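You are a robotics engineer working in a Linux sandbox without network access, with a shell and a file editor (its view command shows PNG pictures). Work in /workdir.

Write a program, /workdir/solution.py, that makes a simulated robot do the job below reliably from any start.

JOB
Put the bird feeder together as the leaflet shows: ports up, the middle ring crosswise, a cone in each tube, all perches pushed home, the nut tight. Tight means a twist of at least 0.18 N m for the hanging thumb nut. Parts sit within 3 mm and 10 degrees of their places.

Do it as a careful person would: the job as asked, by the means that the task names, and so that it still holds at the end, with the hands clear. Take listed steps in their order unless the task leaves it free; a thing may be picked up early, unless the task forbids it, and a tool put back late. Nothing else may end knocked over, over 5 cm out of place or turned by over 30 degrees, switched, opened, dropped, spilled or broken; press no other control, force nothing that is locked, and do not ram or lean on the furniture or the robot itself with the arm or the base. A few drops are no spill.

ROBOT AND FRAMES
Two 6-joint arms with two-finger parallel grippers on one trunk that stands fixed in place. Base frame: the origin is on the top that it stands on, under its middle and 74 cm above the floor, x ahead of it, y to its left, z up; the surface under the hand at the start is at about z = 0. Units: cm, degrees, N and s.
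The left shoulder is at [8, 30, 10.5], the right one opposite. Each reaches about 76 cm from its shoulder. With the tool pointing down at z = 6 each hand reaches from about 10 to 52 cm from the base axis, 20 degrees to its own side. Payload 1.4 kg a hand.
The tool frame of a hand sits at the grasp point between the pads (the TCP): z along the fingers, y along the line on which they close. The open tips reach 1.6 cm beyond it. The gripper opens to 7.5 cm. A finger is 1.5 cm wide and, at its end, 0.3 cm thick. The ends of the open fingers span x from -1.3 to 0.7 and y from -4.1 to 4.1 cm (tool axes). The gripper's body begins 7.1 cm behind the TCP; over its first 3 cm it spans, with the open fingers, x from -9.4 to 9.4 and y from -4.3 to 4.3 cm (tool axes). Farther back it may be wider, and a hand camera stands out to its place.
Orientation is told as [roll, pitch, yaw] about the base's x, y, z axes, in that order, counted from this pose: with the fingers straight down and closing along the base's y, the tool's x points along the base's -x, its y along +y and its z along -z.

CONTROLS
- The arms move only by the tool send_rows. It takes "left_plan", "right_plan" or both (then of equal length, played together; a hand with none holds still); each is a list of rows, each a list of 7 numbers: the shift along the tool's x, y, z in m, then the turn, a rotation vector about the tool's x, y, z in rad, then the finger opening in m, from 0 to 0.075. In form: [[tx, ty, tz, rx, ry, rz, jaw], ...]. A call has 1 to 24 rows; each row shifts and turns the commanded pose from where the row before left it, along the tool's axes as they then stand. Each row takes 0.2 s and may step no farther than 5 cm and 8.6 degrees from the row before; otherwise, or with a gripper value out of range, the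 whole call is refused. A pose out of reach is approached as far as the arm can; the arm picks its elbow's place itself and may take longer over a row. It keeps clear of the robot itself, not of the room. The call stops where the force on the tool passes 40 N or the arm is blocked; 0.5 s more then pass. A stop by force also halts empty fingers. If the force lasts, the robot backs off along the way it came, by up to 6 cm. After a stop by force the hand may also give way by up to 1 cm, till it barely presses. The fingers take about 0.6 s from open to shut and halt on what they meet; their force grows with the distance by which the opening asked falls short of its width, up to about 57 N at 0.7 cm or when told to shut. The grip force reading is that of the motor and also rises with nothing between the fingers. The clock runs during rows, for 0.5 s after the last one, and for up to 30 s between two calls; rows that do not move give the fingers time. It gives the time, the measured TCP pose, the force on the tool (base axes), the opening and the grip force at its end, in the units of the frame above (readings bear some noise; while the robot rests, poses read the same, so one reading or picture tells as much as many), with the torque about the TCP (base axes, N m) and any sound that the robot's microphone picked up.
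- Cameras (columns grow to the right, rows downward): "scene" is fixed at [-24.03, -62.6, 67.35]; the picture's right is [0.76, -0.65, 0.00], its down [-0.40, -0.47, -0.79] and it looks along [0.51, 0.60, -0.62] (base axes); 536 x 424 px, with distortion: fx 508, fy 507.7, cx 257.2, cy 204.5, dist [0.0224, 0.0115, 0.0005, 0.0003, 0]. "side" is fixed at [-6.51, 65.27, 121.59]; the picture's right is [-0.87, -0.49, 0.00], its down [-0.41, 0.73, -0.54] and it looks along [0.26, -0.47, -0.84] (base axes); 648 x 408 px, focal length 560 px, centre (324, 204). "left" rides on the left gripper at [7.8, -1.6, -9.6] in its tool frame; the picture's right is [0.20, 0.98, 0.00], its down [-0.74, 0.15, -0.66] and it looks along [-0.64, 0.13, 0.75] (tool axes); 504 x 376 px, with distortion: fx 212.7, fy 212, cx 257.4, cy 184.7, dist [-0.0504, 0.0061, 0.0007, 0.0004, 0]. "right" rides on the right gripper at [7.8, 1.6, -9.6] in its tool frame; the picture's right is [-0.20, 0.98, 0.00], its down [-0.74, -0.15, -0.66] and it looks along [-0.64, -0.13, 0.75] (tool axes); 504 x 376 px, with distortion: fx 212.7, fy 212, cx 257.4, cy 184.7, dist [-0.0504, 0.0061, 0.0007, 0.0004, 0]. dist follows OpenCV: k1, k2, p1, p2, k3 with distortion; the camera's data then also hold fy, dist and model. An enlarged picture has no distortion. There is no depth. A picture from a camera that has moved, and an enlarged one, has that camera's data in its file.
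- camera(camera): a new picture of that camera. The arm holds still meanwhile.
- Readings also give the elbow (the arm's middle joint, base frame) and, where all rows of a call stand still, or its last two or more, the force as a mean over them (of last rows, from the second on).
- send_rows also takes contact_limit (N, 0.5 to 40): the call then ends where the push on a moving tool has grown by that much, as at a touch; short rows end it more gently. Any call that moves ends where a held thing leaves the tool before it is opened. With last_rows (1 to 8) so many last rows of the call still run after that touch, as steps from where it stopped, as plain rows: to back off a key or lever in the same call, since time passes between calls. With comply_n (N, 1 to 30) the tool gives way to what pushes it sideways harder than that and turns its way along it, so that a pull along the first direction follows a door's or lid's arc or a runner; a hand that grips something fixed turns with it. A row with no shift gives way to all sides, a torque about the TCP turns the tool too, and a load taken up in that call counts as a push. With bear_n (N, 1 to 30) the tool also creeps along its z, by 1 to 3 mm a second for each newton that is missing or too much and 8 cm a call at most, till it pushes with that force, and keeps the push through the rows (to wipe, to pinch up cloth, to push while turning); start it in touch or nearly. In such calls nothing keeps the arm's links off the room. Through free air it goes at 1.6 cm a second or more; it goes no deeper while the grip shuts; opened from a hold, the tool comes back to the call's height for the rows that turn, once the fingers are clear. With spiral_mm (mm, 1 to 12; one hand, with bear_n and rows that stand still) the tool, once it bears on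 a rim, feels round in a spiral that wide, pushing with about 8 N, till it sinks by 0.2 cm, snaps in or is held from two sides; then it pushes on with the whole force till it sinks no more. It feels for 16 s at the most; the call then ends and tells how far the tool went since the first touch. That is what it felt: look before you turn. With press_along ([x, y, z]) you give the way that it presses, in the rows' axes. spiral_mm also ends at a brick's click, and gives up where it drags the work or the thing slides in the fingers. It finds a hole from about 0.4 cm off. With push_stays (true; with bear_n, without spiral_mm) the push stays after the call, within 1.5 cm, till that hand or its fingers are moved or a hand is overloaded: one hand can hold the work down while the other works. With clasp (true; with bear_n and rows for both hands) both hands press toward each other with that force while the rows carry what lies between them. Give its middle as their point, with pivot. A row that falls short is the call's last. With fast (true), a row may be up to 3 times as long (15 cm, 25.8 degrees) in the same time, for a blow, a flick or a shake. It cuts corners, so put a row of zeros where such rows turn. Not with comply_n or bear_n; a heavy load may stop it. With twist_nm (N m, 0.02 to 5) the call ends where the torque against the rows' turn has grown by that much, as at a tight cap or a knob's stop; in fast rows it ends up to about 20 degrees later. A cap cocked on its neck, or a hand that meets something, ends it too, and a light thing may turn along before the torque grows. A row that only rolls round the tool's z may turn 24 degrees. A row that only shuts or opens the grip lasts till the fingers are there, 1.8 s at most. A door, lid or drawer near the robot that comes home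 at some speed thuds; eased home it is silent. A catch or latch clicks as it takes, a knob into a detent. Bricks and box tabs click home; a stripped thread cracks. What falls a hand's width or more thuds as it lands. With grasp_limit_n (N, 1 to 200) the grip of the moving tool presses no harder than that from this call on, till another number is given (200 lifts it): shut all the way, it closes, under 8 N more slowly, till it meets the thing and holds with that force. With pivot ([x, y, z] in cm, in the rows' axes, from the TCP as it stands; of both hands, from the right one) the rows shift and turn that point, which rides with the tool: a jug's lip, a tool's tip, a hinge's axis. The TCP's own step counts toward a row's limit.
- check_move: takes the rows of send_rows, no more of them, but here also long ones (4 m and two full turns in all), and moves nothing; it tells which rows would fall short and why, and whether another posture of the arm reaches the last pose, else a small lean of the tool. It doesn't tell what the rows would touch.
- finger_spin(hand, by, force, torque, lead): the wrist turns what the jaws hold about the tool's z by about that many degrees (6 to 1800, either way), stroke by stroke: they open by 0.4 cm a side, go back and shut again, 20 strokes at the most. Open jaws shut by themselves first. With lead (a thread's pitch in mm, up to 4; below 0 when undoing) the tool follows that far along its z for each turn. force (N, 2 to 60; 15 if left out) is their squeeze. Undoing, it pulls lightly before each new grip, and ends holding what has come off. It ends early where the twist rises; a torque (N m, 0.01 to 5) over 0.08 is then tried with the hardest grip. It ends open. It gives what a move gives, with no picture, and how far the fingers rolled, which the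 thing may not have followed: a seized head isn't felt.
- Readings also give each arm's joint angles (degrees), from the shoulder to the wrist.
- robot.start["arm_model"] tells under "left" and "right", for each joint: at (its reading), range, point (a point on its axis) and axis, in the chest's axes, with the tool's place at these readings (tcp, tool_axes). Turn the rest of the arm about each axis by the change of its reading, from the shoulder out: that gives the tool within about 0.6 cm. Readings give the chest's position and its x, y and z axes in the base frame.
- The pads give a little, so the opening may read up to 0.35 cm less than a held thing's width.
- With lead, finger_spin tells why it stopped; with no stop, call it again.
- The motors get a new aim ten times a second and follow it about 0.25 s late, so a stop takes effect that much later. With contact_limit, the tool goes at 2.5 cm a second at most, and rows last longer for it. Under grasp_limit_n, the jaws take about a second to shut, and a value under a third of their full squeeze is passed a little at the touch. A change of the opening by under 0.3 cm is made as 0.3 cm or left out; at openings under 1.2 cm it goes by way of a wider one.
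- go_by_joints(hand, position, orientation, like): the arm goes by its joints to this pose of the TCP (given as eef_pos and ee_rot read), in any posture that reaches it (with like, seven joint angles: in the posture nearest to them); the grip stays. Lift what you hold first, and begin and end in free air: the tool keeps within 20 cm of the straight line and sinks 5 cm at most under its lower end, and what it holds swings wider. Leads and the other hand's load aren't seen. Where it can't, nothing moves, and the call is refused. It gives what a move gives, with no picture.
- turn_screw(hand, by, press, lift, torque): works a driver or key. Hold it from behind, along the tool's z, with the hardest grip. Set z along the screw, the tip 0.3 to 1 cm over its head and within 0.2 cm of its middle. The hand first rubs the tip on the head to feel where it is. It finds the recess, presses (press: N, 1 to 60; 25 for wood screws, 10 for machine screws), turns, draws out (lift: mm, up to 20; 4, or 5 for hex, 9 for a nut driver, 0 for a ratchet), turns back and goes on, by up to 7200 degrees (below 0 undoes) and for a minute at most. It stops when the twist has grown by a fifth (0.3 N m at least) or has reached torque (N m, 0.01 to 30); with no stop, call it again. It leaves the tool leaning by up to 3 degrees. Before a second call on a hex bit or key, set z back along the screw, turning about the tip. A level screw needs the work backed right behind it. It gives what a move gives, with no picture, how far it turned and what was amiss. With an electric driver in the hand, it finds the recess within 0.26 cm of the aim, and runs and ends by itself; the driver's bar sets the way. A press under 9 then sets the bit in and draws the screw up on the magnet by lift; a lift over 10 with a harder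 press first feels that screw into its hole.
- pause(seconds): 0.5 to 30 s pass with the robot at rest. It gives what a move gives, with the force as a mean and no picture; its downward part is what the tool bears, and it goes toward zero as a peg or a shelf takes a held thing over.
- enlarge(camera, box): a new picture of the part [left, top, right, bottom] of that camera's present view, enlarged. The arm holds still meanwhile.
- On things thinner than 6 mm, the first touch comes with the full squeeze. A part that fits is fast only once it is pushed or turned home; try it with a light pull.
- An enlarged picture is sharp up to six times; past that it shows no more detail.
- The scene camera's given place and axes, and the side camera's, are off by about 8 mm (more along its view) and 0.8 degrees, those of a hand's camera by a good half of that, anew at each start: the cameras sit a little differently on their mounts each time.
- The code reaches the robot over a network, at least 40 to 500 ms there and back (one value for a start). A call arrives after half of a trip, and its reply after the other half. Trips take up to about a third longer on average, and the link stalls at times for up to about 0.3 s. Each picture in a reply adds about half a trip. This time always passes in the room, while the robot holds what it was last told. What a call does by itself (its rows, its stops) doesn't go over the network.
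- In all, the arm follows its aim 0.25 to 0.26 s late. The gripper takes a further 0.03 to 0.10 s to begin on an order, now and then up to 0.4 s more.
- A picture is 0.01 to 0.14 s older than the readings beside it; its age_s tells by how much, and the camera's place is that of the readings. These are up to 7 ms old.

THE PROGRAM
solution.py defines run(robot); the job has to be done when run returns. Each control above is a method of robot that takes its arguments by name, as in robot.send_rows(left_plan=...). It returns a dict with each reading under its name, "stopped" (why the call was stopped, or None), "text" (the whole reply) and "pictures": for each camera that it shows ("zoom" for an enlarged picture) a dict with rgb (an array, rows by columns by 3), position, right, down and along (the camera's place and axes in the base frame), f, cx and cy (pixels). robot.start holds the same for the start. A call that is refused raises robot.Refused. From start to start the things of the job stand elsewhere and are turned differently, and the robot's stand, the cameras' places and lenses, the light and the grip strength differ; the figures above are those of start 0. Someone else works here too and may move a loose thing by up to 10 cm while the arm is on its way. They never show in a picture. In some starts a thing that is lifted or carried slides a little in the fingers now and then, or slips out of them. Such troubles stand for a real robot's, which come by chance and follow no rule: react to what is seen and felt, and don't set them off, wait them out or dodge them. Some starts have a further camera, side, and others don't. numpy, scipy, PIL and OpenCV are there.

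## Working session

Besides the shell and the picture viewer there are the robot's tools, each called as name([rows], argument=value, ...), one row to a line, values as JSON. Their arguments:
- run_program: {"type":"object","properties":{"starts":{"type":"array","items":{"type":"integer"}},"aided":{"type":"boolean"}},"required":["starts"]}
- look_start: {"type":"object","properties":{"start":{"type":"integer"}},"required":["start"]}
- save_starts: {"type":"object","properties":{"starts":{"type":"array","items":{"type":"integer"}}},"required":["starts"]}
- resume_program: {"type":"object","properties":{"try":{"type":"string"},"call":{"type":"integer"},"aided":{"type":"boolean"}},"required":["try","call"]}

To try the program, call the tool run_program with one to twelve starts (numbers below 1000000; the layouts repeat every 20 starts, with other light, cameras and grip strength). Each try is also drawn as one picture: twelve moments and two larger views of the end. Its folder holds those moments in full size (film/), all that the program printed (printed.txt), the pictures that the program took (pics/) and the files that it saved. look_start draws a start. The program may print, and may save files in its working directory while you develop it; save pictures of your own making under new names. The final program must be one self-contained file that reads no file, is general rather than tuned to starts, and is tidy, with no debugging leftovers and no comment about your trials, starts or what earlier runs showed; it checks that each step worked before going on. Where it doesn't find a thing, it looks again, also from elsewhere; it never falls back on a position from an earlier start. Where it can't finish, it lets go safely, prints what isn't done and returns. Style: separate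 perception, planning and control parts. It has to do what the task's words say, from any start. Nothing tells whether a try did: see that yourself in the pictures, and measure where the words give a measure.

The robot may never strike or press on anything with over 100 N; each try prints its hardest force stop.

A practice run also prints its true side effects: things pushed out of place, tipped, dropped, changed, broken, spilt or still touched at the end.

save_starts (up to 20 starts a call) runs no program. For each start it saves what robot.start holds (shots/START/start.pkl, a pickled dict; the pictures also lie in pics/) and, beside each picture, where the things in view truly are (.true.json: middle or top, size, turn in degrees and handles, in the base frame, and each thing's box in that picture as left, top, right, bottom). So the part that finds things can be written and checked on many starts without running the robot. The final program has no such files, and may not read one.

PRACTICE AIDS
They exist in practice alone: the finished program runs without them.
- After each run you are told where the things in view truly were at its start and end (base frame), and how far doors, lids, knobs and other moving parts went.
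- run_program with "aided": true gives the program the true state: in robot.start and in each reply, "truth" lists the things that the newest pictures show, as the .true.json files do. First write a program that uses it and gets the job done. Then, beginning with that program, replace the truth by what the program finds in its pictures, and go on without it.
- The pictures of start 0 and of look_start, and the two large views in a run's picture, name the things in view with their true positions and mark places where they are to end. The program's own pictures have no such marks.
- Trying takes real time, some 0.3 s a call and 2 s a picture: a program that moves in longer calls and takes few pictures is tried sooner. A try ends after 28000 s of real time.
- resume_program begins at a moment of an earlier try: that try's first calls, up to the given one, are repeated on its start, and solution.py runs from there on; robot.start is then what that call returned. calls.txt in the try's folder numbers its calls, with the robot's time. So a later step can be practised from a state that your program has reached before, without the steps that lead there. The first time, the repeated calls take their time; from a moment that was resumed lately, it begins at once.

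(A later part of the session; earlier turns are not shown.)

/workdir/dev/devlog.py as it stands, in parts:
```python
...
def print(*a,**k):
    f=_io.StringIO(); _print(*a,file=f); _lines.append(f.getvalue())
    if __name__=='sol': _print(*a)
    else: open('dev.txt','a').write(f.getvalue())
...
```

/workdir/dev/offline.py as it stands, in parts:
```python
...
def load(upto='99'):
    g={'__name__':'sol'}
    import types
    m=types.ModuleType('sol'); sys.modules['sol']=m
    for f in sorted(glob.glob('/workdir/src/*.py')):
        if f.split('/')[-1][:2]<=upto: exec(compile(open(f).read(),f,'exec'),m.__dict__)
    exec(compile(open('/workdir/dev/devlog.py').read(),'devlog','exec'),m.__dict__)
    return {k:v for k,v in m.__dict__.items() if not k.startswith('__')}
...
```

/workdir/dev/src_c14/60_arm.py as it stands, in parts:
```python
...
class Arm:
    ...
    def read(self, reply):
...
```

View /workdir/dev/m.png

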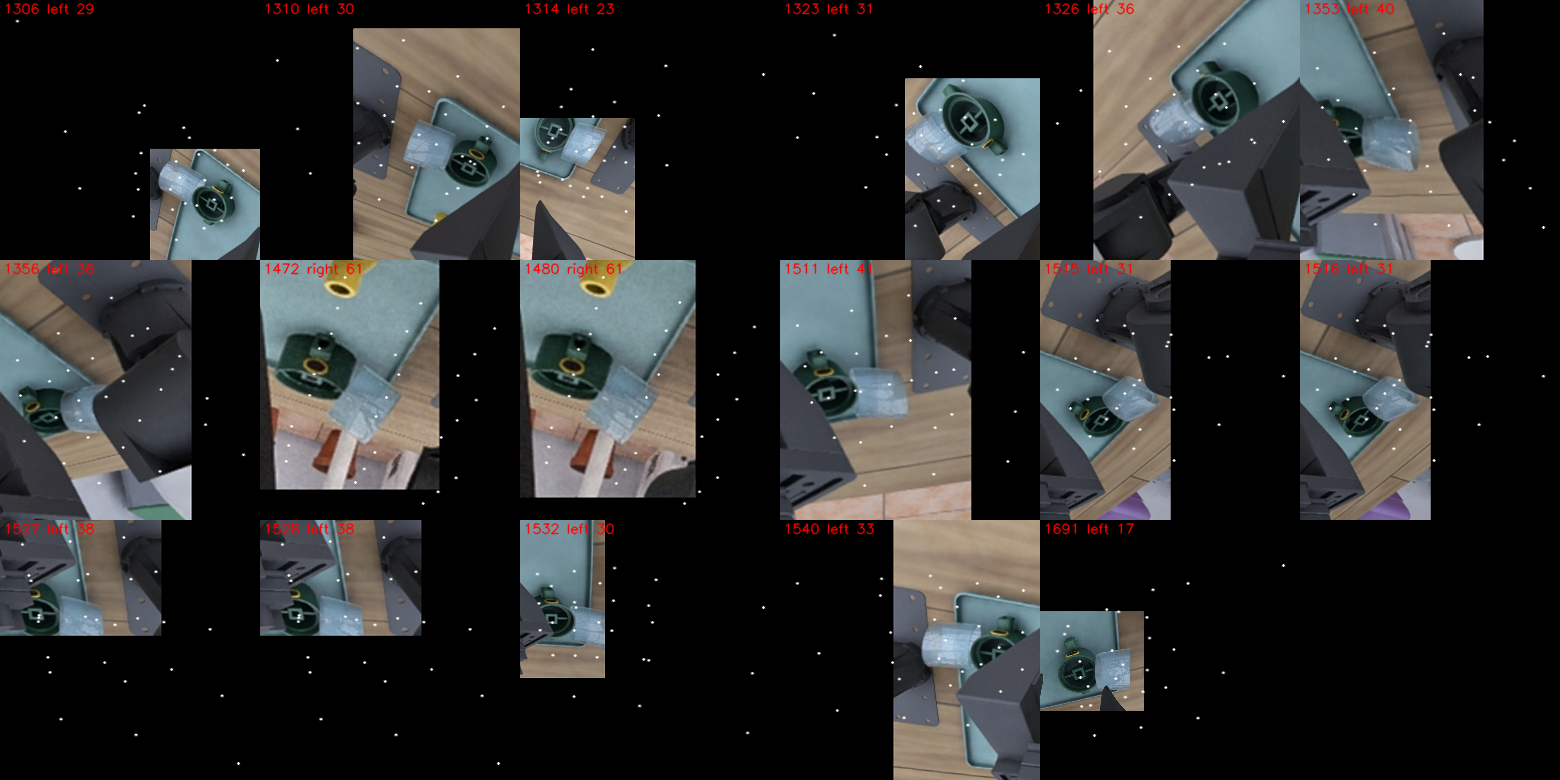

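```bash
cd /workdir; cat src/17_parts.py
```

```text
# ======================================================================================
# The parts of the kit and the hand
# ======================================================================================

SOCKET_HEIGHT, SOCKET_MOUTH, SOCKET_DEPTH = 0.93, 4.3, 1.45
PERCH_LENGTH = 6.4
PERCH_HOME = SOCKET_DEPTH - 0.17        # a perch that is seen this deep is home
PERCH_CLEAR = 5                         # one that is this far out is quite free of the fit
PERCH_PUSH = 25                         # N
ROD_TOP, ROD_SHOULDER, BOSS_TOP, DISH_RADIUS = 24.7, 20.93, 2.0, 7.08
NUT_START, NUT_SEAT = 23.85, 23.2      # where the thread takes the nut, and where it ends up
RECESS = 0.6                            # how deep a tube sits in a ring
TRAY_FLOOR, TRAY_RIM = 0.4, 1.0
TRAY_SIDES = np.array([26.6, 31.6])     # between the middles of its rims
OPEN = 7.5


@dataclass(eq=False)
class Kind:
    """A sort of part. Its frame has z along its axis and the origin in the middle of its foot."""
    name: str
    shape: Shape
    colour: tuple                       # least and most (hue, saturation, value)
    proof: float                        # the share of its edges that has to show for it to be there
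    width: float = 0.0                  # where the fingers take it
    grip: float = 0.0                   # height of the finger tips over its foot
    bite: float = 0.0                   # how far they reach past its axis
    squeeze: float = 25                 # N
    tilts: tuple = (57.5,)              # of the hand that brings it down the rod
    bore: float = 0.0                   # height over its foot at which its hole begins
    press: float = 1.5                  # N with which it is set on its seat
    rise: float = 0.2                   # how high over its seat it may stand when it is let go
    period: int = 1                     # turned by so many degrees about its axis, it looks the same
    rests: tuple = (np.eye(4),)         # the ways in which it may lie on a level, the usual one first

    @property
    def height(self):
        return self.shape.faces[..., 2].max()

    @property
    def radius(self):
        return self.shape.faces[..., 1].max()

    @property
    def middle(self):
        return self.height / 2 * Z

    @property
    def span(self):
        return max(self.radius, self.height / 2)

    @cached_property
    def points(self):
        return np.r_[self.shape.sample(int(2 * self.shape.areas.sum())), self.shape.marks[::12]]

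    def grounded(self, turned):
        """Its pose when it is turned so and touches a level, with its middle over the origin."""
        x, y, _ = transform(turned, self.middle)
        return shift((-x, -y, -transform(turned, self.points)[:, 2].min())) @ turned

    def joined(self, other, pose, **changes):
        """What it becomes with another part fitted in that pose."""
        return replace(self, shape=self.shape.joined(other.shape, pose), **changes)


def ring_shape():
    ring = Shape(lathe([(2.64, 0), (2.85, 0), (2.85, 3), (2.64, 3), (2.64, 2.4), (2.2, 2.4),
                        (2.2, 0.6), (2.64, 0.6), (2.64, 0)]),
                 square_bar([(0.44, 0.6), (0.79, 0.6), (0.79, 2.4), (0.44, 2.4), (0.44, 0.6)]))
    side = Shape(square_bar([(0.67, 2.7), (0.67, 4.27), (0, 4.27)]) - SOCKET_HEIGHT * X, spacing=0.06)
    side = side.joined(Shape(lathe([(0.42, 4.28), (0, 4.28)], 20) - SOCKET_HEIGHT * X,
                             lathe([(1, 2.92), (0, 2.92)], 20) * [0.47, 0.77, 1] - 2.27 * X))
    return ring.joined(side, turn(Y, 90)).joined(side, turn(Z, 180) @ turn(Y, 90))


def socket_pose(side, depth):
    """A perch that is so deep in a ring's socket (side 0 or 180), in the ring's frame."""
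    return turn(Z, side) @ shift((SOCKET_MOUTH - depth, 0, SOCKET_HEIGHT)) @ turn(Y, 90)


def on_side(length, height, lean=90):
    """The pose of a part that lies on its side with its middle so high over the origin."""
    return shift(height * Z) @ turn(Y, lean) @ shift(-length / 2 * Z)


GREEN = (115, 0.26, 0.05), (179, 1, 0.62)
BASE = Kind("base", Shape(
    lathe([(0, 0), (6.5, 0), (DISH_RADIUS, 1.6), (6.77, 1.6), (6.27, 0.4), (2.84, 0.4),
           (2.84, BOSS_TOP), (2.5, BOSS_TOP), (2.5, 2.47), (0, 2.47)], 40),
    square_bar([(0.38, 2.47), (0.38, ROD_SHOULDER), (0.2, 21.72)]), spacing=0.2).joined(Shape(
        lathe([(0.29, 21.3), (0.29, 24.56), (0.18, ROD_TOP), (0, ROD_TOP)], 16), spacing=0.07)),
    GREEN, 0.3, period=90)
PERCH = Kind("perch", Shape(lathe([(0, 0), (0.29, 0), (0.4, 0.11), (0.4, PERCH_LENGTH - 0.11),
                                   (0.29, PERCH_LENGTH), (0, PERCH_LENGTH)], 16)),
             ((20, 0.1, 0.48), (70, 0.6, 1)), 0.45, width=0.8, squeeze=200,
             rests=(on_side(PERCH_LENGTH, 1.6), on_side(PERCH_LENGTH, 0.4)))
PERCH_END = Shape(lathe([(0.4, PERCH_LENGTH - 0.4), (0.4, PERCH_LENGTH - 0.11), (0.29, PERCH_LENGTH),
                         (0, PERCH_LENGTH)], 16), spacing=0.04)
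PERCH_FLANKS = PERCH.shape.only(np.abs(PERCH.shape.marks[:, 2] - PERCH_LENGTH + 0.8) < 0.65)
PERCH_STUB = PERCH.shape.only(PERCH.shape.marks[:, 2] > SOCKET_DEPTH + 0.2)
RING = Kind("ring", ring_shape(), ((80, 0.2, 0.05), GREEN[1]), 0.33, width=5.7, grip=1.95,
            bore=RECESS, press=12, period=180)
HALF_RING = RING.joined(PERCH, socket_pose(180, SOCKET_DEPTH), period=360)
FULL_RING = HALF_RING.joined(PERCH, socket_pose(0, SOCKET_DEPTH), period=180)
RINGS = (RING, HALF_RING, FULL_RING)    # with no perch, with one, with both
RING_FLIP = shift(RING.height * Z) @ turn(X, 180)
CONE = Kind("cone", Shape(lathe([(0.61, 0), (1.5, 0), (1.5, 0.22), (0.94, 1.1), (0.94, 2.6),
                                 (0.61, 2.6), (0.61, 0)])),
            ((42, 0.44, 0.45), (68, 1, 1)), 0.45, width=1.9, grip=1.85, squeeze=20,
            rests=(np.eye(4), on_side(2.6, 1.22, 103)))
TUBE = Kind("tube", Shape(lathe([(2.22, 0), (2.49, 0), (2.49, 3.8), (2.22, 3.8), (2.22, 0)])),
            ((0, 0, 0), (360, 1, 1)), 0.29, width=5.0, grip=2.5, squeeze=15, tilts=(60,), rise=0.47,
            rests=(np.eye(4), on_side(3.8, 2.5)))
TUBE_TOP = TUBE.shape.only(TUBE.shape.marks[:, 2] > RECESS)     # what shows of a tube in its ring
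ROOF = Kind("roof", Shape(lathe([(0.6, RECESS), (2.64, RECESS), (2.64, 0), (6.26, 0), (6.26, 0.2), (1.2, 2),
                                 (1.2, 3.6), (0.6, 3.6), (0.6, RECESS)], 40), spacing=0.3),
            ((3, 0.38, 0.2), (27, 1, 1)), 0.45, width=2.4, grip=2.3, squeeze=30, tilts=(40, 47, 54),
            bore=RECESS, press=14, rise=0.47)
WASHER = Kind("washer", Shape(lathe([(0.35, 0), (1.08, 0), (1.1, 0.02), (1.1, 0.78), (1.08, 0.8), (0.35, 0.8),
                                     (0.35, 0)], 24), spacing=0.1),
              ((0, 0, 0), (360, 0.4, 0.33)), 0.45, width=2.15, grip=0.15, squeeze=12, tilts=(38, 45), rise=0.6)
NUT = Kind("nut", Shape(lathe([(0.33, 0), (0.72, 0), (0.72, 0.4), (1.3, 0.4), (1.3, 1.6),
                               (0.33, 1.6), (0.33, 0)]), spacing=0.15),
           ((35, 0.41, 0.15), (85, 1, 1)), 0.35, width=2.7, grip=0.35, bite=0.45, tilts=(45, 60, 70, 80),
           rise=0.4, rests=(np.eye(4), on_side(1.6, 1.31)))
LOOP = Shape(loft([[((0.88 + 0.13 * np.cos(b)) * np.cos(a), 0.13 * np.sin(b), 2.17 + (1.08 + 0.13 * np.cos(b)) * np.sin(a))
                    for b in np.radians(range(0, 360, 36))] for a in np.radians(range(-20, 201, 20))]))

# All loose parts, the plainest to see first.
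KIT = [ROOF] + 3 * [RING] + 3 * [CONE] + 6 * [PERCH] + [NUT, WASHER] + 3 * [TUBE]

# The leaflet: what goes on the rod, the height of its foot there, and how it is turned.
LEAFLET = [step for tier in range(3) for step in ((FULL_RING, 2.0 + 5.6 * tier, 90 * tier),
                                                  (CONE, 4.4 + 5.6 * tier, 0),
                                                  (TUBE, 4.4 + 5.6 * tier, 0))]
LEAFLET += [(ROOF, 18.8, 0), (WASHER, 22.4, 0), (NUT, NUT_START, 0)]


def pieces_of(kind):
    """The parts of the kit that such a thing is made of."""
    return [RING] + RINGS.index(kind) * [PERCH] if kind in RINGS else [kind]


@dataclass(eq=False)
class Part:
    kind: Kind
    pose: np.ndarray                    # in the room, or in the hand that carries it
    carrier: object = None
    origin: np.ndarray = None           # where it was last picked up,
    taken_by: np.ndarray = None         # and where the hand was then

    @property
    def place(self):
        return self.pose if self.carrier is None else self.carrier.place @ self.pose

    @place.setter
    def place(self, place):
        self.pose = place if self.carrier is None else inverse(self.carrier.place) @ place

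    @property
    def middle(self):
        return transform(self.place, self.kind.middle)

    @property
    def points(self):
        return transform(self.place, self.kind.points)

    @property
    def tumbled(self):
        """Whether it is a loose ring that doesn't stand on its foot."""
        return self.kind in RINGS and self.carrier is None and self.pose[2, 2] < 0.985

    @property
    def rest(self):
        """The way in which it lay when it was picked up."""
        return min(self.kind.rests, key=lambda rest: abs(rest[2, 2] - self.origin[2, 2]))

    def reset_in_hand(self):
        """Takes it to sit as it was grasped, midway between the fingers."""
        pose = inverse(self.taken_by) @ self.origin
        self.pose = shift(-transform(pose, self.kind.middle)[1] * Y) @ pose

    def surroundings(self, margin):
        """Points that lie about so far round its body."""
        points = self.kind.points - self.kind.middle
        points = points[norm(points[:, :2], axis=1) < self.kind.radius + 2]
        return transform(self.place, self.kind.middle + points + margin * unit(points))


class Scene:
    """What is known of the room."""

    def __init__(self, arms, base):
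        self.arms, self.base = arms, base
        self.parts = [base]
        self.mounted = []               # the parts on the rod, with their seats in the base's frame
        self.unchecked = None           # one more, that has been left there and not been looked at yet
        self.rise = 0.0                 # how high the top tube stands over its seat, with all that is on it
        self.forks = []                 # the poses of the pairs of forks in which perches lie or lay
        self.trays = []                 # the corners of each, anticlockwise
        self.leaflet = None             # points on its board, once that is found
        self.fixtures = None            # points on all that stands about and is no part

    @property
    def lost(self):
        """How many parts of each kind there are whose places aren't known."""
        return Counter(KIT) - Counter(piece for part in self.mounted + self.parts for piece in pieces_of(part.kind))

    def lose(self, part):
        self.parts = [other for other in self.parts if other is not part]

    def pile(self, kind, seat, rise):
        """Notes a part on the rod, which is seen so high over its seat. The base's shape takes it in."""
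        self.mounted, self.unchecked, stack = self.mounted + [Part(kind, seat)], None, BASE
        self.rise = self.rise if kind is NUT else np.clip(rise, 0, 0.33)
        top_ring = max(part.pose[2, 3] for part in self.mounted if part.kind is FULL_RING)
        for part in self.mounted:
            raised = part.kind in (TUBE, ROOF, WASHER) and part.pose[2, 3] > top_ring
            stack = stack.joined(part.kind, shift(raised * self.rise * Z) @ part.pose, period=180)
        self.base.kind = stack

    def held_by(self, arm):
        return next((part for part in self.parts if part.carrier is arm), None)

    def inside_trays(self, points):
        """How far each point is inside a tray's outline."""
        depth = np.full(len(points), -99.0)
        for corners in self.trays:
            inward = unit(np.roll(corners, -1, 0) - corners)[:, ::-1] * [-1, 1]
            depth = np.maximum(depth, (points[:, :2] @ inward.T - np.sum(corners * inward, 1)).min(1))
        return depth

    def level(self, points):
        """How high the ground is under each point; the base's dish has a floor like a tray's."""
        in_dish = np.abs(norm(points[:, :2] - self.base.pose[:2, 3], axis=1) - 4.7) < 1.8
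        return TRAY_FLOOR * (in_dish | (self.inside_trays(points) > 0))

    def under(self, point):
        """The spot of the table or tray under the point."""
        return np.r_[point[:2], self.level(point[None])]

    def rested(self, kind, pose):
        """The nearest pose in which such a part lies still."""
        if Part(kind, pose).tumbled:
            return pose
        middle, nudges = transform(pose, kind.middle), lattice(X, Y, 0.8, 0.1)
        on_rim = np.abs(self.inside_trays(middle + nudges)) < kind.radius + 0.2
        middle += nudges[np.argmin(norm(nudges, axis=1) + on_rim)]
        spot, options = self.under(middle), []
        for rest in kind.rests:
            along = 0 if abs(rest[2, 2]) > 0.99 else 2
            options.append(shift(spot) @ turn(Z, heading(pose[:3, along]) - heading(rest[:3, along])) @ rest)
        return min(options, key=lambda option: norm(option[:3, 2:] - pose[:3, 2:]))

    def note_fixtures(self):
        """Gathers points on the leaflet, on the trays' rims and on the perches' forks."""
        rims = [np.linspace((*a, TRAY_RIM - 0.1), (*b, TRAY_RIM - 0.1), 130)
                for corners in self.trays for a, b in zip(corners, np.roll(corners, 1, 0))]
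        filled = [shift(part.middle) @ turn(Z, heading(part.place[:3, 2]))
                  for part in self.parts if part.kind is PERCH and part.middle[2] > 1.5]
        self.forks = filled + [old for old in self.forks if all(norm((old - new)[:3, 3]) > 2 for new in filled)]
        prongs = list(itertools.product((-2.6, -2.2, 2.2, 2.6), (-0.65, 0.65), (-0.9, -0.1)))
        self.fixtures = np.concatenate([self.leaflet] + rims + [transform(pose, prongs) for pose in self.forks])

    def vacant(self, point, room):
        """Whether the point is that far from all known parts, and neither on a tray's rim nor under the leaflet."""
        for part in self.parts:
            x, y, z = transform(inverse(part.place), point) - part.kind.middle
            outside = max(np.hypot(x, y) - part.kind.radius, abs(z) - part.kind.height / 2)
            distances = norm(part.points - point, axis=1)[part.points[:, 2] > 0.55]
            if (outside < room and part is not self.base) or np.any(distances < room + 0.5):
                return False
        return (abs(self.inside_trays(point[None])[0]) > 0.4
                and norm((self.leaflet - point)[:, :2], axis=1).min() > room + 1.5)


FINGER = blocks([(-9.5, 0.6, 0.53, 2.39, -6.15), (-9.5, 0.6, 0.45, 2.39, -5.0),
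                 (-5.25, 0.6, 0.33, 1.66, -3.15), (-3.15, 0.58, 0.18, 0.8, -1.0),
                 (-0.68, 0.56, 0.0, 0.34, 1.58)])
FINGERS = {1: Shape(FINGER, spacing=0.15), -1: Shape(FINGER[:, ::-1] * [1, -1, 1], spacing=0.15)}
FINGER_TIPS = 1.3 * Z
FINGER_GREY = 64
PALM_EDGE = np.array([-9.4, 0, -6.2])
PALM = Shape(blocks([(-4.4, -4.4, 0, 0, -20), (-7.3, -1.5, -2.9, 2.9, -20), (-9.4, 0.7, -4.3, 4.3, -9),
                     (-9.4, 0.7, -4.3, 4.3, -6.2), (-4.4, -4.4, 0, 0, -6.2)]))


def hand_shapes(tool, opening):
    """The (shape, pose) that make up a hand."""
    return [(finger, tool @ shift(side * opening / 2 * Y)) for side, finger in FINGERS.items()] + [
        (PALM, tool)]
```

```bash
cd /workdir; sed -n '125,290p' src/55_plan.py; cat src/30_fit.py
```

```text
                   spaces[1].clearance(postures[2]) + 1)
        if min(gap - 0.8, room - 1.5) < 0:
            return min(gap - 0.8, room - 1.5) / 5
        off_base = norm((socket[:3, 3] - scene.base.middle)[:2])
        return (ease + min(gap / 2, 1) + room / FAR + 0.3 * min(off_base / 14, 1) - 2.3
                - 0.004 * sum(crossing(scene, arm, values[:3]) for arm in arms)
                - 0.01 * values[2] - 0.5 * np.sin(np.radians(values[6])) ** 2)

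    for draws in (2500, 5000, 10000):
        values = climb(merit, (12, -28, 6, -80, 0, -150, -90), (48, 28, 35, 80, 90, 150, 270), draws)
        if values is not None:
            return poses(values)
    raise Trouble("no room to bring a perch to its ring")


def lookout(space, points, distances, liking=lambda eye: 1, blinds=()):
    """A posture from which the camera sees all the points, or else most; the present one if that will do."""
    arm = space.arm

    def worth(tool, spare=0.0):
        q, view = arm.chain.reach(tool), arm.prospect(tool)
        if q is None:
            return -9
        seen = view.shows(view.project(points), 15) & unhidden(points, view, [*view.blinds, *blinds])
        lack = np.maximum(0, (np.mean(~seen) - spare, 1 - space.clearance(q, OPEN) / 2.5, 1 - arm.chain.margin(q) / 8)).sum()
        return liking(view.eye) - 0.3 + spare - (1 + 3 * lack if lack else 0)

    def pose(values):
        return aimed(arm, points.mean(0) + values[:3], *values[3:])

    if worth(arm.goal) > 0.5 and norm(arm.prospect(arm.goal).eye - points.mean(0)) < distances[1] + 3:
        return arm.q_goal
    for draws, spare in ((400, 0), (3000, 0), (3000, 0.25)):
        values = climb(lambda values: worth(pose(values), spare), (-8, -8, -10, -90, 0, -25, -40, distances[0]),
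                       (8, 8, 10, 90, 85, 25, 40, distances[1]), draws, 60)
        if values is not None:
            return arm.chain.reach(pose(values))
    return None


def sidestep(space):
    """A posture near the present one that is well clear of everything."""
    arm = space.arm

    def merit(change):
        q = arm.q_goal + change
        spare = min(space.clearance(q) - 3, (arm.chain.margin(q) - 5) / 5, 1)
        return spare + (1 - travel(arm.q_goal, q) / 60 if spare > 0 else 0)

    change = climb(merit, [-0.8] * 6, [0.8] * 6, 150, 40)
    return arm.home if change is None else arm.q_goal + change


def top_grasps(part):
    """(liking, pose of the hand) for taking a part from above."""
    axis = part.place[:3, 2]
    if part.kind is PERCH:
        under = 0.5 if part.middle[2] > 1.5 else 0.25
        return [(1 - abs(tilt + 10) / 30 - abs(lean) / 100, shift(part.middle) @ turn(axis, lean)
                 @ grasp_at(end * axis - under * Z, heading(end * axis), tilt))
                for end in (0.2, -0.2) for tilt in (10, 0, -10, -20) for lean in range(-30, 31, 5)]
    foot, yaw = part.place[:3, 3], heading(part.place[:3, 0])
    if part.tumbled:                    # the fingers stay above its sockets or, if it lies upside down, beside them
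        if axis[2] > -0.3:
            grasps = [grasp_at(2.1 * Z + 0.3 * np.sign(tilt) * direction(aside), aside, tilt)
                      for aside in range(0, 360, 6) for tilt in range(-45, 91, 15)]
        else:
            grasps = [RING_FLIP @ grasp_at(1.2 * Z, side + aside, tilt)
                      for side in (0, 180) for aside in range(-45, 46, 15) for tilt in (-30, 55)]
        return [(1 - abs(tool[2, 1]) - abs(tool[2, 0] - 0.5) / 3, tool)
                for tool in part.place @ grasps if abs(tool[2, 1]) < 0.3]
    if abs(axis[2]) < 0.9:
        return [(0.5 + under - (abs(tilt) + abs(lean)) / 100, shift(part.middle) @ turn(axis, lean)
                 @ grasp_at(0.3 * axis - under * Z, heading(end * axis), tilt))
                for end in (1, -1) for under in (0.5, 0.25) for tilt in (0, 15, -15) for lean in range(-30, 31, 15)]
    if part.kind in RINGS:
        return [(1 - (abs(tilt) + abs(aside)) / 100, grasp_at(foot + 0.5 * Z, yaw + side + aside, tilt))
                for side in (0, 180) for aside in range(-45, 46, 15) for tilt in range(-30, 21, 10)]
    return [(1 - abs(tilt) / 150 - abs(off) / 2, grasp_at(foot + part.kind.grip * Z, azimuth, tilt) @ shift(off * X))
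            for azimuth in range(0, 360, 10) for tilt in range(-30, 31, 15) for off in (0, 0.3, -0.3)]


def from_above(scene, parts, arms):
    """(ease, arm, part, pose of the hand) for the one of the parts that is handiest from above.

    Only if there is no other way does the hand come nearer than usual to the robot itself.
    """
    options = [(0, None, None, None)]
    for berth in (0.6, 0.1, -0.4):
        for part, arm in itertools.product(parts, arms):
            space = Space(arm, scene, without=[part], partner=[], berth=berth)
            options += [(ease_of(space, tool, part.kind) * liking * CHANCE.uniform(0.95, 1), arm, part, tool)
                        for liking, tool in top_grasps(part)]
        if any(ease for ease, *_ in options):
            break
    return max(options, key=lambda option: option[0])


def threading_ways(scene, kind, seat):
    """(ease, arm, grasp, yaw of the part) for bringing a part down the rod to that pose."""
    foot, ways = scene.base.place[:3, 3], []
    for arm in scene.arms:
        space = Space(arm, scene, without=[scene.held_by(arm), scene.base], partner=[])
        for tilt, azimuth in itertools.product(kind.tilts, range(-120, 121, 6)):
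            ease = min(space.comfort(grasp_of(kind, azimuth, tilt, foot + height * Z), OPEN, 0.6)
                       for height in np.linspace(seat[2, 3], ROD_TOP + 2.5, 4))
            aside = wrapped(azimuth - heading(seat[:3, 0]), 180) if kind.period > 1 else 0
            if ease and abs(aside) < 58:
                ease *= 1 - (abs(aside) + abs(wrapped(azimuth - heading(foot - arm.foot)))) / 400
                ways.append((ease * CHANCE.uniform(0.93, 1), arm, grasp_of(kind, aside, tilt), azimuth - aside))
    if not ways:
        raise Trouble(f"no hand can bring the {kind.name} down the rod")
    return sorted(ways, key=lambda way: -way[0])


def stroke_range(scene, arm, grasp, heights):
    """The yaws, in clockwise order, through which a hand with that grasp can turn the nut."""
    space = Space(arm, scene, without=[scene.held_by(arm)], partner=[])
    spots = transform(scene.base.place, np.outer(heights, Z))

    def free(yaw):
        postures = [arm.chain.reach(shift(spot) @ turn(Z, yaw) @ grasp) for spot in spots]
        return all(q is not None and arm.chain.margin(q) > 8 and space.clearance(q, 4) > 0.3 for q in postures)

    runs = [list(run) for is_free, run in itertools.groupby(range(150, -151, -3), free) if is_free]
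    return max(runs, key=len, default=[0])


def holding(part, spot, yaw):
    """The pose of the hand that holds its part upright at the spot."""
    return shift(spot) @ turn(Z, yaw) @ inverse(part.pose)


def palm_gap(part):
    """How far the edge of the hand's body stays from the axis of the part that it holds."""
    axis = inverse(part.pose)
    return -transform(axis, PALM_EDGE)[:2] @ unit(axis[:2, 2])


def righting_way(scene, kind, seat, place):
    """(arm, pose of the part, pose of the hand, yaw on the rod) for taking hold of a part that is off its seat.

    The hand leans with the part, so that its body stays clear of the rod as it rights it.
    """
    spaces, options = {arm: Space(arm, scene, without=[scene.base], partner=[]) for arm in scene.arms}, []
    for (ease, arm, grasp, yaw), pitch in itertools.product(threading_ways(scene, kind, seat), (0, 4, 8, 12, 16)):
        spin = yaw - heading(place[:3, 0])
        pose = place @ turn(Z, spin - wrapped(spin, kind.period))
        tool = (shift(place[:3, 3]) @ turn(Z, heading(pose[:3, 0])) @ grasp
                @ shift(FINGER_TIPS) @ turn(Y, -pitch) @ shift(-FINGER_TIPS))
        held = Part(kind, inverse(tool) @ pose)
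        lack = max(0, 0.7 - palm_gap(held)) * (seat[2, 3] < PALM_LEVEL)
        ease *= min(spaces[arm].comfort(hand, OPEN, 0.6) for hand in (tool, holding(held, seat[:3, 3], yaw)))
        options.append((ease / (1 + 5 * lack + pitch / 30), arm, pose, tool, yaw))
    return max(options, key=lambda option: option[0])[1:]


def handiest(scene, parts, ways):
    """(ease, arm, part, its pose, grasp, yaw on the rod) for taking up one of the parts in one of the ways.

    A part looks the same from several sides, so its pose may be told as turned.
    """
    distinct = {}
    for ease, arm, grasp, yaw in ways:
        distinct.setdefault((arm, grasp.round(3).tobytes()), (ease, arm, grasp, yaw))
    options = []

# ======================================================================================
# Perception: fitting shapes to the edges in pictures
# ======================================================================================

@dataclass(eq=False)
class Guess:
    """Where a shape is thought to be. Its doubt counts along the given axes."""
    shape: Shape
    pose: np.ndarray
    doubt: np.ndarray
    axes: np.ndarray = field(default_factory=lambda: np.eye(3))
    support: float = 0.0                # the share of its edges that the pictures show


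def unhidden(points, view, blinds):
    """Which points are in the picture with none of the (shape, pose) in front of them."""
    seen = view.shows(view.project(points), 2) & ((points - view.eye) @ view.pose[:3, 2] > 1)
    for shape, pose in blinds:
        back = inverse(pose)
        seen[seen] = ~shape.hides(transform(back, points[seen]), transform(back, view.eye))
    return seen


def visible_marks(shape, pose, view, others=(), most=220):
    marks = shape.outline(transform(inverse(pose), view.eye))
    marks = marks[view.shows(view.project(transform(pose, shape.marks[marks])))][:3 * most]
    blinds = [*view.blinds, *others, (shape, pose)]
    return marks[unhidden(transform(pose, shape.marks[marks]), view, blinds)][:most]


def project_marks(shape, pose, marks, view):
    """Their places, their pixels, the edges' normals there, and the pixels along these per cm."""
    points, tangents = transform(pose, shape.marks[marks]), shape.tangents[marks] @ pose[:3, :3].T
    pixels = view.project(points)
    normals = unit(view.project(points + 0.01 * tangents) - pixels)[:, ::-1] * [1, -1]
    across = unit(np.cross(points - view.eye, tangents))
    gain = np.sum((view.project(points + 0.01 * across) - pixels) * normals, 1) / 0.01
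    return points, pixels, normals, across * gain[:, None]


def read_pixels(image, pixels):
    return cv2.remap(image, pixels.astype(np.float32), None, cv2.INTER_LINEAR)


def edge_strength(edges, pixels, normals):
    """For rows of pixels, each row with one normal: how strong an edge runs across it."""
    doubled = np.c_[normals[:, 0] ** 2 - normals[:, 1] ** 2, 2 * normals[:, 0] * normals[:, 1]]
    return np.einsum("nkd,nd->nk", read_pixels(edges, pixels), doubled)


def nearest_edges(view, pixels, normals, reach):
    """How many pixels along each normal the likeliest edge lies, and how sure that is."""
    span = np.ceil(min(2.5 * reach.max(), 40)) + 1
    steps = np.arange(-span, span + 1)
    across = pixels[:, None] + steps[:, None] * normals[:, None]
    along = normals[:, None, ::-1] * [1, -1]
    line = sum(edge_strength(view.edges, across + k * along, normals) for k in (-2.5, 0, 2.5)) / 2
    before, here, after = line[:, :-2], line[:, 1:-1], line[:, 2:]
    peak = (here >= before) & (here > after) & (here > view.grain)
    offsets = steps[1:-1] + (after - before) / np.where(peak, 4 * here - 2 * before - 2 * after, 1e9)
    sureness = np.where(peak, 1 - view.grain / np.maximum(here, view.grain), 0)
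    sureness *= np.exp(-0.5 * (offsets / reach[:, None]) ** 2)
    best = np.arange(len(pixels)), sureness.argmax(1)
    return offsets[best], sureness[best]


def fit(guesses, views, reach=0.15, view_doubts=None):
    """Moves the guesses till their edges lie on those in the views, from about reach cm off."""
    bodies = [*guesses, *views]
    starts = [body.pose for body in bodies]
    axes = [np.kron(np.eye(2), guess.axes) for guess in guesses] + [np.eye(6)] * len(views)
    view_doubts = view_doubts or [VIEW_DOUBT if len(views) > 1 else SURE] * len(views)
    stiffness = np.concatenate([guess.doubt for guess in guesses] + view_doubts) ** -2
    steps = np.zeros((len(bodies), 6))
    pairs = list(itertools.product(enumerate(guesses), enumerate(views, len(guesses))))
    for lap, slack in enumerate(np.r_[np.geomspace(reach, 0.02, 9), 0.02, 0.02, 0.02]):
        if lap % 6 == 0:
            marks = [visible_marks(guess.shape, guess.pose, view,
                                   [(other.shape, other.pose) for other in guesses if other is not guess])
                     for (_, guess), (_, view) in pairs]
        curvature, slope = np.diag(stiffness), -stiffness * steps.ravel()
        found, sought = np.zeros((2, len(guesses)))
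        for ((i, guess), (j, view)), chosen in zip(pairs, marks):
            if len(chosen) < 3:
                continue
            points, pixels, normals, gains = project_marks(guess.shape, guess.pose, chosen, view)
            spread = np.hypot(slack * norm(gains, axis=1), 0.9)
            offsets, sureness = nearest_edges(view, pixels, normals, spread)
            rows = np.zeros((len(chosen), *steps.shape))
            rows[:, i] = np.c_[gains, np.cross(points - guess.pose[:3, 3], gains)] @ axes[i]
            rows[:, j] = -np.c_[gains, np.cross(points - view.eye, gains)]
            rows = rows.reshape(len(chosen), -1)
            weighted = rows.T * sureness / spread ** 2 * min(1, 60 / len(chosen))
            curvature, slope = curvature + weighted @ rows, slope + weighted @ offsets
            found[i], sought[i] = found[i] + sureness.sum(), sought[i] + len(chosen)
        steps += np.linalg.solve(curvature, slope).reshape(steps.shape)
        for body, start, frame, step in zip(bodies, starts, axes, steps):
            body.pose = nudged(start, frame @ step)
    for guess, share in zip(guesses, found / np.maximum(sought, 20)):
        guess.support = share
    DEV.fit(guesses, views, marks)  # DEV
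    for view, start in zip(views, starts[len(guesses):]):
        view.pose = start


def scan(shape, pose, views, offsets, blur, others=()):
    """How well the shape's edges meet those in the views when it is shifted by each offset."""
    total, count = np.zeros(len(offsets)), 0
    for view in views:
        marks = visible_marks(shape, pose, view, others, 100)
        if len(marks) > 2:
            points, _, normals, gains = project_marks(shape, pose, marks, view)
            ridges = view.ridges(blur * np.median(norm(gains, axis=1)))
            strength = edge_strength(ridges, view.project(points[:, None] + offsets), normals)
            total, count = total + np.sum(np.maximum(strength, 0) ** 2, 0), count + len(marks)
    return total / max(count, 20)


def lattice(first, second, radius, step):
    """Offsets on a square grid along two directions."""
    ticks = np.arange(-int(radius / step), int(radius / step) + 1) * step
    return (ticks[:, None, None] * first + ticks[:, None] * second).reshape(-1, 3)


def slab(radius, step):
    """Offsets on three level grids, close over each other."""
    return np.concatenate([lattice(X, Y, radius, step) + height * Z for height in (-0.24, 0, 0.24)])


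def cube(radius, step):
    ticks = np.arange(-round(radius / step), round(radius / step) + 1) * step
    return np.array(list(itertools.product(ticks, repeat=3)))


def best_match(shape, poses, views, offsets, blur, loyalty=0.0):
    """The score and the pose that the views bear out best, of the poses shifted by the offsets.

    With loyalty, the first pose as it stands wins unless another is better by that share.
    """
    matches, lengths = [], norm(offsets, axis=1)
    for pose in poses:
        strangeness = np.maximum(np.sqrt(lengths / max(lengths.max(), 0.1)), 0.4 * bool(matches))
        scores = scan(shape, pose, views, offsets, blur) * (1 - loyalty * strangeness)
        matches.append((scores.max(), shift(offsets[scores.argmax()]) @ pose))
    return max(matches, key=lambda match: match[0])
```

```bash
cd /workdir; sed -n '1,75p;290,350p' src/55_plan.py; cat dev/devlog.py | cut -c1-220
```

```text
# ======================================================================================
# Planning: where to look from, how to grasp, where to work
# ======================================================================================

SIGHT = np.array([1.8, 0, 3.0])         # the camera has a free view through this point of the tool
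HOVER = shift(4.5 * Z)
PALM_LEVEL = ROD_TOP - 12               # with a part lower than this, the hand's body is beside the rod
CHANCE = np.random.default_rng(0)


def climb(merit, low, high, draws=1000, steps=120):
    """The values in these bounds with the highest merit found; None if none has any."""
    starts = CHANCE.uniform(low, high, (draws, len(low)))
    peaks = []
    for best, values in sorted(((merit(values), values) for values in starts), key=lambda peak: -peak[0])[:4]:
        for size in np.geomspace(0.06, 0.01, steps):
            step = np.clip(values + CHANCE.normal(0, size * np.subtract(high, low)), low, high)
            best, values = max((best, values), (merit(step), step), key=lambda peak: peak[0])
        peaks.append((best, values))
    best, values = max(peaks, key=lambda peak: peak[0])
    print("   climb", merit.__qualname__.split(".")[0], np.array([peak[0] for peak in peaks]), values.round())  # DEV
    return values if best > 0 else None


def aimed(arm, target, aside, tilt, lean, roll, distance):
    """A pose of the hand from which its camera looks at the target."""
    eye = arm.camera[:3, 3]
    return (hand_pose(target, heading(target - arm.foot) + aside, tilt) @ turn(X, lean) @ turn(Z, roll)
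            @ shift(-eye - distance * unit(SIGHT - eye)))


def detail(view, points):
    """From 0 to 1, how well a view shows each of these points of the table."""
    rays = view.eye - points
    free = read_pixels(view.free, view.project(points)[None])[0] * (-rays @ view.pose[:3, 2] > 1)
    return free * np.minimum(1, np.maximum(unit(rays)[:, 2], points[:, 2] > 8) * 900 / np.sum(rays ** 2, 1))


def survey_postures(space, points, count, tilts=(-25, 30), clearance=3.5):
    """Postures whose views between them show the points several times over."""
    arm, options = space.arm, []
    for _ in range(6000):
        tool = aimed(arm, CHANCE.choice(points), *CHANCE.uniform((-180, tilts[0], -30, 0, 23), (180, tilts[1], 30, 0, 34)))
        if len(options) < 10 * count + 20 and space.comfort(tool, clearance=clearance) > 0.45:
            options.append((arm.chain.reach(tool), detail(arm.prospect(tool), points)))
    wanted, chosen = np.ones(len(points)), []
    while options and len(chosen) < count:
        q, shown = options.pop(np.argmax([wanted @ shown for _, shown in options]))
        wanted *= 1 - 0.5 * shown
        chosen.append(q)
    return chosen


def tour(start, postures):
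    """The postures in an order that keeps the way short."""
    order, left = [start], list(postures)
    while left:
        order.append(left.pop(np.argmin([travel(order[-1], q) for q in left])))
    return order[1:]


def grasp_at(point, azimuth, tilt):
    """The hand with its finger tips either side of the point."""
    return hand_pose(point, azimuth, tilt) @ shift((-np.clip(tilt / 75, -0.5, 0.56), 0, -1.58))


def grasp_of(kind, azimuth, tilt, foot=(0, 0, 0)):
    """The hand that holds such a part upright with its foot there."""
    return grasp_at(foot + kind.grip * Z + kind.bite * direction(azimuth), azimuth, tilt)


def opening_for(kind):
    return min(OPEN, kind.width + 1.8)
    options = []
    for part in parts:
        spaces = {arm: Space(arm, scene, without=[part], partner=[]) for arm in scene.arms}
        for angle in range(0, 360, max(part.kind.period, 10)):
            pose = part.place @ turn(Z, angle)
            options += [(ease * ease_of(spaces[arm], pose @ grasp, part.kind), arm, part, pose, grasp, yaw)
                        for ease, arm, grasp, yaw in distinct.values()]
    best = max(options, key=lambda option: option[0])
    print("   handiest", best[1].name, round(best[0], 2), round(best[-1]))  # DEV
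    return best


def staging_place(scene, part, taker, grasp):
    """Where a held part can be set down so that an arm can take it up with that grasp, or None."""
    giver, kind = part.carrier, part.kind
    spaces = [Space(arm, scene, without=[part], partner=[]) for arm in (giver, taker)]
    corners, outline = np.concatenate(scene.trays), kind.points[::5]

    def place(values):
        spot = scene.under(values)
        azimuth = heading(spot - taker.foot) + values[2]
        return shift(spot) @ turn(Z, azimuth - heading(grasp[:3, 2])) @ part.rest

    def turned(values):
        return place(values) @ turn(Z, values[3] // kind.period * kind.period)

    def merit(values):
        room = min(3, spaces[0].gap(balls(transform(place(values), outline), 0)).min())
        ease = ease_of(spaces[1], place(values) @ grasp, kind) if room > 1.2 else 0
        return ease and ease * room * ease_of(spaces[0], turned(values) @ inverse(part.pose), kind)

    values = climb(merit, (*corners.min(0) - 3, -60, 0), (*corners.max(0) + 3, 60, 359), 3000, 40)
    return None if values is None else turned(values)


def spare_place(scene, part):
    """Where a held part can be set down out of the way, if need be where it came from.

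    A ring that had tumbled goes down as nearly upright as may be, so that it settles on its foot.
    """
    arm, kind = part.carrier, part.kind
    space, corners = Space(arm, scene, without=[part], partner=[]), np.concatenate(scene.trays)
    lying = np.eye(4) if kind in RINGS else make_pose(part.origin[:3, :3])
    closing, most_lean = part.pose[1, :3], 90 * Part(kind, part.origin).tumbled

    def place(x, y, yaw, lean=0):
        return shift(scene.under(np.array([x, y]))) @ turn(Z, yaw) @ kind.grounded(lying @ turn(closing, lean))

    def merit(values):
        room = min(FAR, space.gap(balls(transform(place(*values[:3]), kind.points[::5]), 0)).min())
        ease = ease_of(space, place(*values) @ inverse(part.pose), kind) if room > 1.2 else 0
        return ease * room / (1 + norm(values[:2] - part.middle[:2]) / 50 + (values[3] / 35) ** 4)

    values = climb(merit, (*corners.min(0), 0, -most_lean), (*corners.max(0), 360, most_lean), 2000 + 40 * most_lean, 40)
    return part.origin if values is None else place(*values)

import pickle as _pk, time as _time, io as _io, base64 as _b64, zlib as _zl, traceback as _tb
class _Dev:
    def __init__(s): s.views=[]; s.moves=[]; s.tag=''; s.truth=None; s.calls=0; s.t0=_time.time(); s.reply=None; s.fits=[]; s.notes=[]; s.checks={}; s.arms=[]
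    def view(s,arm,view,reply):
        s.calls+=1; view.h=arm.name if arm else 'fixed'; view.tag=s.tag; view.call=s.calls; view.truth=s.truth=reply.get('truth')
        view.hands=[(a.place,a.width) for a in ((arm,arm.partner) if arm else ())]
        view.index=len(s.views); s.views.append({k:(s.spool(v) if k=='rgb' else v) for k,v in view.__dict__.items() if k not in('blinds','edges','grain','hsv','free') and not k.startswith('_')})
    def spool(s,rgb):
        data=cv2.imencode('.png',rgb)[1].tobytes()
        with open('views.bin','ab') as f: at=f.tell(); f.write(data)
        return at,len(data)
    def move(s,arm,plan,options,reply):
        s.calls+=1; s.truth=reply.get('truth'); s.reply=reply
        s.moves.append(dict(call=s.calls,h=arm.name,tag=s.tag,opt=options,aim=arm.aim,told=arm.told,q=arm.q,q_goal=arm.q_goal,pose=arm.place,goal=arm.goal,d={k:v for k,v in reply.items() if k!='pictures'}))
        extra=[l for l in reply['text'].split('\n') if not l.startswith(('left_','right_','chest','time_s','left joints allow','right joints allow','stops so far'))]
        if extra: print('   [%d]'%s.calls,arm.name,' | '.join(extra)[:200])
    def fit(s,guesses,views,marks):
        rec=dict(tag=s.tag,call=s.calls,poses=[g.pose for g in guesses],support=[g.support for g in guesses],views=[])
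        for j,v in enumerate(views):
            px=[];su=[]
            for i,g in enumerate(guesses):
                m=marks[i*len(views)+j]
                if len(m)>2:
                    _,p,n,ga=project_marks(g.shape,g.pose,m,v); px.append(p); su.append(nearest_edges(v,p,n,np.hypot(.02*norm(ga,axis=1),.9))[1])
            rec['views'].append((getattr(v,'index',None),v.pose,np.concatenate(px).astype(np.float32) if px else np.zeros((0,2)),np.concatenate(su).astype(np.float16) if px else np.zeros(0)))
        s.fits.append(rec)
    def true(s,word):
        return [t for t in s.truth or [] if word in t['name']]
    def check(s,job,label):
        job.label=label; G=globals(); names={id(v):k for k,v in G.items() if isinstance(v,(Kind,Shape)) or (isinstance(v,type) and v.__module__==Kind.__module__)}
        class P(_pk.Pickler):
            def persistent_id(p,o): return 'robot' if o is job.robot else names.get(id(o))
        for v in [a.lens for a in job.arms]+list(job.fixed.values()): v.rgb=v.rgb*0; v.__dict__.pop('hsv',0)
        f=_io.BytesIO(); P(f).dump(job); s.checks[s.calls]=(label,_b64.b64encode(_zl.compress(f.getvalue())).decode()); s.tag=label
        print('== call',s.calls,label,'t=%.0f'%(s.reply['time_s'] if s.reply else 0),'real',round(_time.time()-s.t0))
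    def restore(s,robot):
        G=globals()
        if 'STATE' not in G: return None
        class U(_pk.Unpickler):
            def persistent_load(u,k): return robot if k=='robot' else G[k]
        job=U(_io.BytesIO(_zl.decompress(_b64.b64decode(STATE[1])))).load(); s.arms=job.arms; s.calls=STATE[0]
        job.__dict__.setdefault('skew',None); sc=job.scene
        for a in job.arms: s.upgrade(a)
        if sc and not hasattr(sc,'forks'):
            sc.unchecked,sc.rise,sc.forks=None,0,[]; sc.mounted=[Part(k,shift(h*Z)@turn(Z,a)) for (k,h,a),_ in zip(LEAFLET,sc.mounted)]; sc.note_fixtures()
        return job
    def upgrade(s,a):
        if not hasattr(a.motors,'drift'):
            for c in (a.motors,a.chain): c.offsets,c.drift,c.low,c.high=a.offsets,np.zeros(3),a.motors.low,a.motors.high
    def save(s,job=None):
        arms=[dict(name=a.name,offsets=a.motors.offsets,camera=a.camera,mount=a.mount,chain=a.chain.__dict__,motors=a.motors.__dict__) for a in s.arms]
        _pk.dump(dict(views=s.views,moves=s.moves,arms=arms,fits=s.fits,notes=s.notes,checks=s.checks),open('log.pkl','wb')); print('real',round(_time.time()-s.t0),'cpu',round(_time.process_time()),'calls',s.calls,'pics'
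DEV=_Dev()
_print=print; _lines=[]
def print(*a,**k):
    f=_io.StringIO(); _print(*a,file=f); _lines.append(f.getvalue())
    if __name__=='sol': _print(*a)
    else: open('dev.txt','a').write(f.getvalue())
np.set_printoptions(precision=2,suppress=True,linewidth=200)
def run(robot):
    try: main(robot)
    except Exception: print(_tb.format_exc())
    DEV.save(); _print(''.join([l for l in _lines if l.startswith('==')][-1:]+[l[:110].strip()+'\n' for l in _lines if l.startswith('!!')][-4:]),''.join(_lines)[-160:])
```

```bash
cd /workdir/dev; cat > t145.py <<'E'
from offline import *
n=0
for r in sorted(glob.glob('/workdir/runs/03[368]_*')+glob.glob('/workdir/runs/04*')):
    try: L=pickle.load(open(r+'/log.pkl','rb'))
    except Exception as e: continue
    M=L['moves']; n+=1
    for i,m in enumerate(M):
        s=m['d'].get('stopped') or ''
        if 'held thing' in s:
            h='left' if '(left' in s else 'right'; w=[x['d'][h+'_gripper_width'] for x in M[max(0,i-30):i]]
            print(r[-12:],m['call'],h,'w %.1f'%w[-1],np.array(m['d'][h+'_eef_pos']),'from',np.array(M[i-1]['d'][h+'_eef_pos']),s[8:18])
print(n)
E
PYTHONPATH=.:$PYTHONPATH python3 t145.py
```

```text
036_start127 340 right w 5.6 [42.54  2.68  9.97] from [42.58  2.82  5.35] in row 4 (
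036_start127 1038 left w 4.9 [34.26 25.6   9.16] from [34.24 25.63  4.6 ] in row 4 (
038_start136 929 right w 0.7 [-0.93 -7.62 27.66] from [ -2.38 -10.64  37.84] in row 5 (
040_start157 331 left w 5.5 [37.11  0.03 21.81] from [36.34  3.32  8.4 ] in row 4 (
040_start157 520 left w 5.5 [39.09 -1.98  9.14] from [38.93 -2.18  4.84] in row 4 (
040_start160 336 right w 5.6 [44.09 -2.43  9.65] from [44.69  1.94  6.33] in row 6 (
040_start160 1379 left w 5.6 [43.08  5.81  6.62] from [43.22  5.62  2.36] in row 4 (
040_start162 853 left w 5.5 [29.03 25.59 10.46] from [18.68 30.43  7.28] in row 3 (
041_start170 193 left w 5.6 [36.76 24.97 12.51] from [29.46 34.43  7.01] in row 7 (
041_start170 393 left w 5.7 [39.41 34.47  6.94] from [39.46 34.6   2.39] in row 4 (
041_start170 1224 right w 4.5 [24.95 14.83 21.02] from [25.01 14.09 21.38] in row 1 (
041_start171 1269 left w 2.0 [30.43 -6.41 25.68] from [30.51 -6.33 26.13] in row 1 (
49
```

```bash
cd /workdir/dev; cat > t146.py <<'E'
import glob,re,numpy as np
np.set_printoptions(precision=2,suppress=True,linewidth=200)
D=[]
for r in sorted(glob.glob('/workdir/runs/041*/dev.txt')):
    kind=None; last=None
    L=open(r).read().split('\n')
    for i,l in enumerate(L):
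        if l.startswith('   held '): kind=l.split()[1]
        if l.startswith('      relate') and L[i+1].startswith('   rel ') and kind=='tube':
            a=re.findall(r'\[([^\]]*)\]',l); off=np.array(a[0].split(),float); sup=np.array(a[1].split(),float)
            rel=np.array(re.findall(r'\[([^\]]*)\]',L[i+1])[0].split(),float)
            if last is not None and last[1]>23 and rel[2]<20:
                D.append(np.r_[off-last[0]]); n=1
                while L[i+2*n].startswith('      relate'): n+=1
                print(r[-11:-8],last[0],off-last[0],sup,rel,n)
            last=off,rel[2]
print(np.std(D,0))
E
python3 t146.py
```

```text
167 [-0.24  0.24 -0.12] [0. 0. 0.] [0.64 0.57] [-0.01  0.    5.64] 2
167 [-0.12  0.12 -0.12] [0.12 0.12 0.  ] [0.64 0.61] [-0.05  0.05 11.28] 2
167 [ 0.24  0.   -0.12] [-0.24  0.12  0.  ] [0.62 0.63] [-0.08 -0.16 16.82] 2
168 [-0.12  0.12 -0.36] [0.   0.12 0.12] [0.66 0.56] [ 0.08 -0.02  5.61] 2
168 [-0.12 -0.12 -0.24] [0.   0.12 0.  ] [0.63 0.62] [-0.11  0.09 11.35] 2
168 [-0.24  0.12 -0.36] [-0.12  0.    0.12] [0.68 0.62] [-0.11  0.13 16.74] 2
169 [-0.12  0.   -0.48] [0.   0.   0.12] [0.65 0.6 ] [-0.02  0.31  5.82] 2
169 [-0.24 -0.24 -0.6 ] [0.   0.12 0.24] [0.67 0.61] [ 0.04  0.09 11.55] 2
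169 [-0.12 -0.24 -0.36] [-0.12  0.    0.  ] [0.7  0.65] [ 0.27  0.03 16.97] 2
170 [-0.12 -0.24  0.24] [ 0.    0.24 -0.12] [0.63 0.59] [-0.07  0.05  5.34] 2
170 [-0.12  0.48 -0.96] [0.   0.24 0.96] [0.35 0.39] [-0.22  0.1  11.86] 2
170 [0.12 0.12 0.  ] [0.   0.12 0.  ] [0.6  0.62] [-0.05 -0.02 11.32] 2
171 [-0.12 -0.48 -0.12] [-0.12  0.36  0.12] [0.62 0.56] [0.06 0.3  5.8 ] 2
171 [-0.24 -0.12 -0.48] [ 0.   -0.12  0.12] [0.68 0.62] [-0.01  0.14 11.55] 3
171 [-0.12 -0.36 -0.48] [0.12 0.   0.12] [0.68 0.64] [ 0.09 -0.05 17.02] 3
172 [-0.24  0.   -0.24] [ 0.12 -0.12  0.12] [0.64 0.6 ] [ 0.23 -0.21  5.78] 3
172 [-0.12 -0.24 -0.12] [0.12 0.   0.  ] [0.63 0.57] [ 0.02 -0.14 11.11] 3
172 [ 0.    0.   -0.12] [0. 0. 0.] [0.68 0.61] [ 0.01 -0.17 16.9 ] 3
173 [0.36 0.48 0.36] [-0.24  0.   -0.12] [0.73 0.59] [-0.1  -0.1   5.58] 2
173 [0.24 0.36 0.24] [-0.12  0.12  0.  ] [0.67 0.62] [-0.05 -0.1  11.25] 2
173 [-0.24  0.36  0.24] [ 0.24 -0.12  0.  ] [0.61 0.51] [ 0.23 -0.22 16.81] 2
174 [-0.12 -0.36  0.  ] [0.   0.12 0.12] [0.68 0.56] [0.06 0.1  5.65] 3
174 [-0.24 -0.36 -0.12] [-0.12  0.    0.12] [0.68 0.61] [ 0.05  0.03 11.35] 2
174 [-0.12  0.24 -0.12] [0.12 0.24 0.  ] [0.63 0.61] [ 0.08 -0.07 16.88] 2
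175 [-0.12  0.12  0.36] [ 0.    0.   -0.12] [0.67 0.59] [ 0.   -0.11  5.34] 2
175 [-0.12  0.12  0.36] [0. 0. 0.] [0.64 0.57] [-0.04 -0.18 11.29] 2
175 [-0.12 -0.12 -0.48] [0.12 0.12 0.  ] [0.69 0.61] [ 0.05  0.02 16.94] 2
176 [ 0.   -0.36  0.36] [-0.12  0.12  0.  ] [0.62 0.59] [0.03 0.14 5.36] 2
176 [-0.12 -0.24  0.36] [ 0.    0.   -0.12] [0.64 0.63] [-0.09  0.09 11.16] 3
176 [ 0.   -0.36  0.  ] [-0.24  0.12  0.12] [0.55 0.6 ] [ 0.05  0.09 16.81] 2
177 [-0.12 -0.36 -0.12] [-0.24  0.12  0.12] [0.68 0.59] [-0.02  0.19  5.83] 2
177 [-0.24 -0.24  0.  ] [-0.12  0.24  0.12] [0.63 0.62] [-0.01  0.19 11.27] 2
177 [-0.12 -0.24 -0.12] [0. 0. 0.] [0.73 0.63] [ 0.08  0.13 16.82] 2
178 [ 0.    0.12 -0.12] [0. 0. 0.] [0.65 0.62] [-0.01  0.    5.83] 2
178 [-0.12 -0.24  0.  ] [0.12 0.12 0.12] [0.66 0.63] [ 0.08  0.22 11.26] 2
178 [-0.24  0.24 -0.24] [0.12 0.   0.  ] [0.78 0.64] [ 0.15  0.04 16.87] 2
[0.12 0.11 0.17]
```

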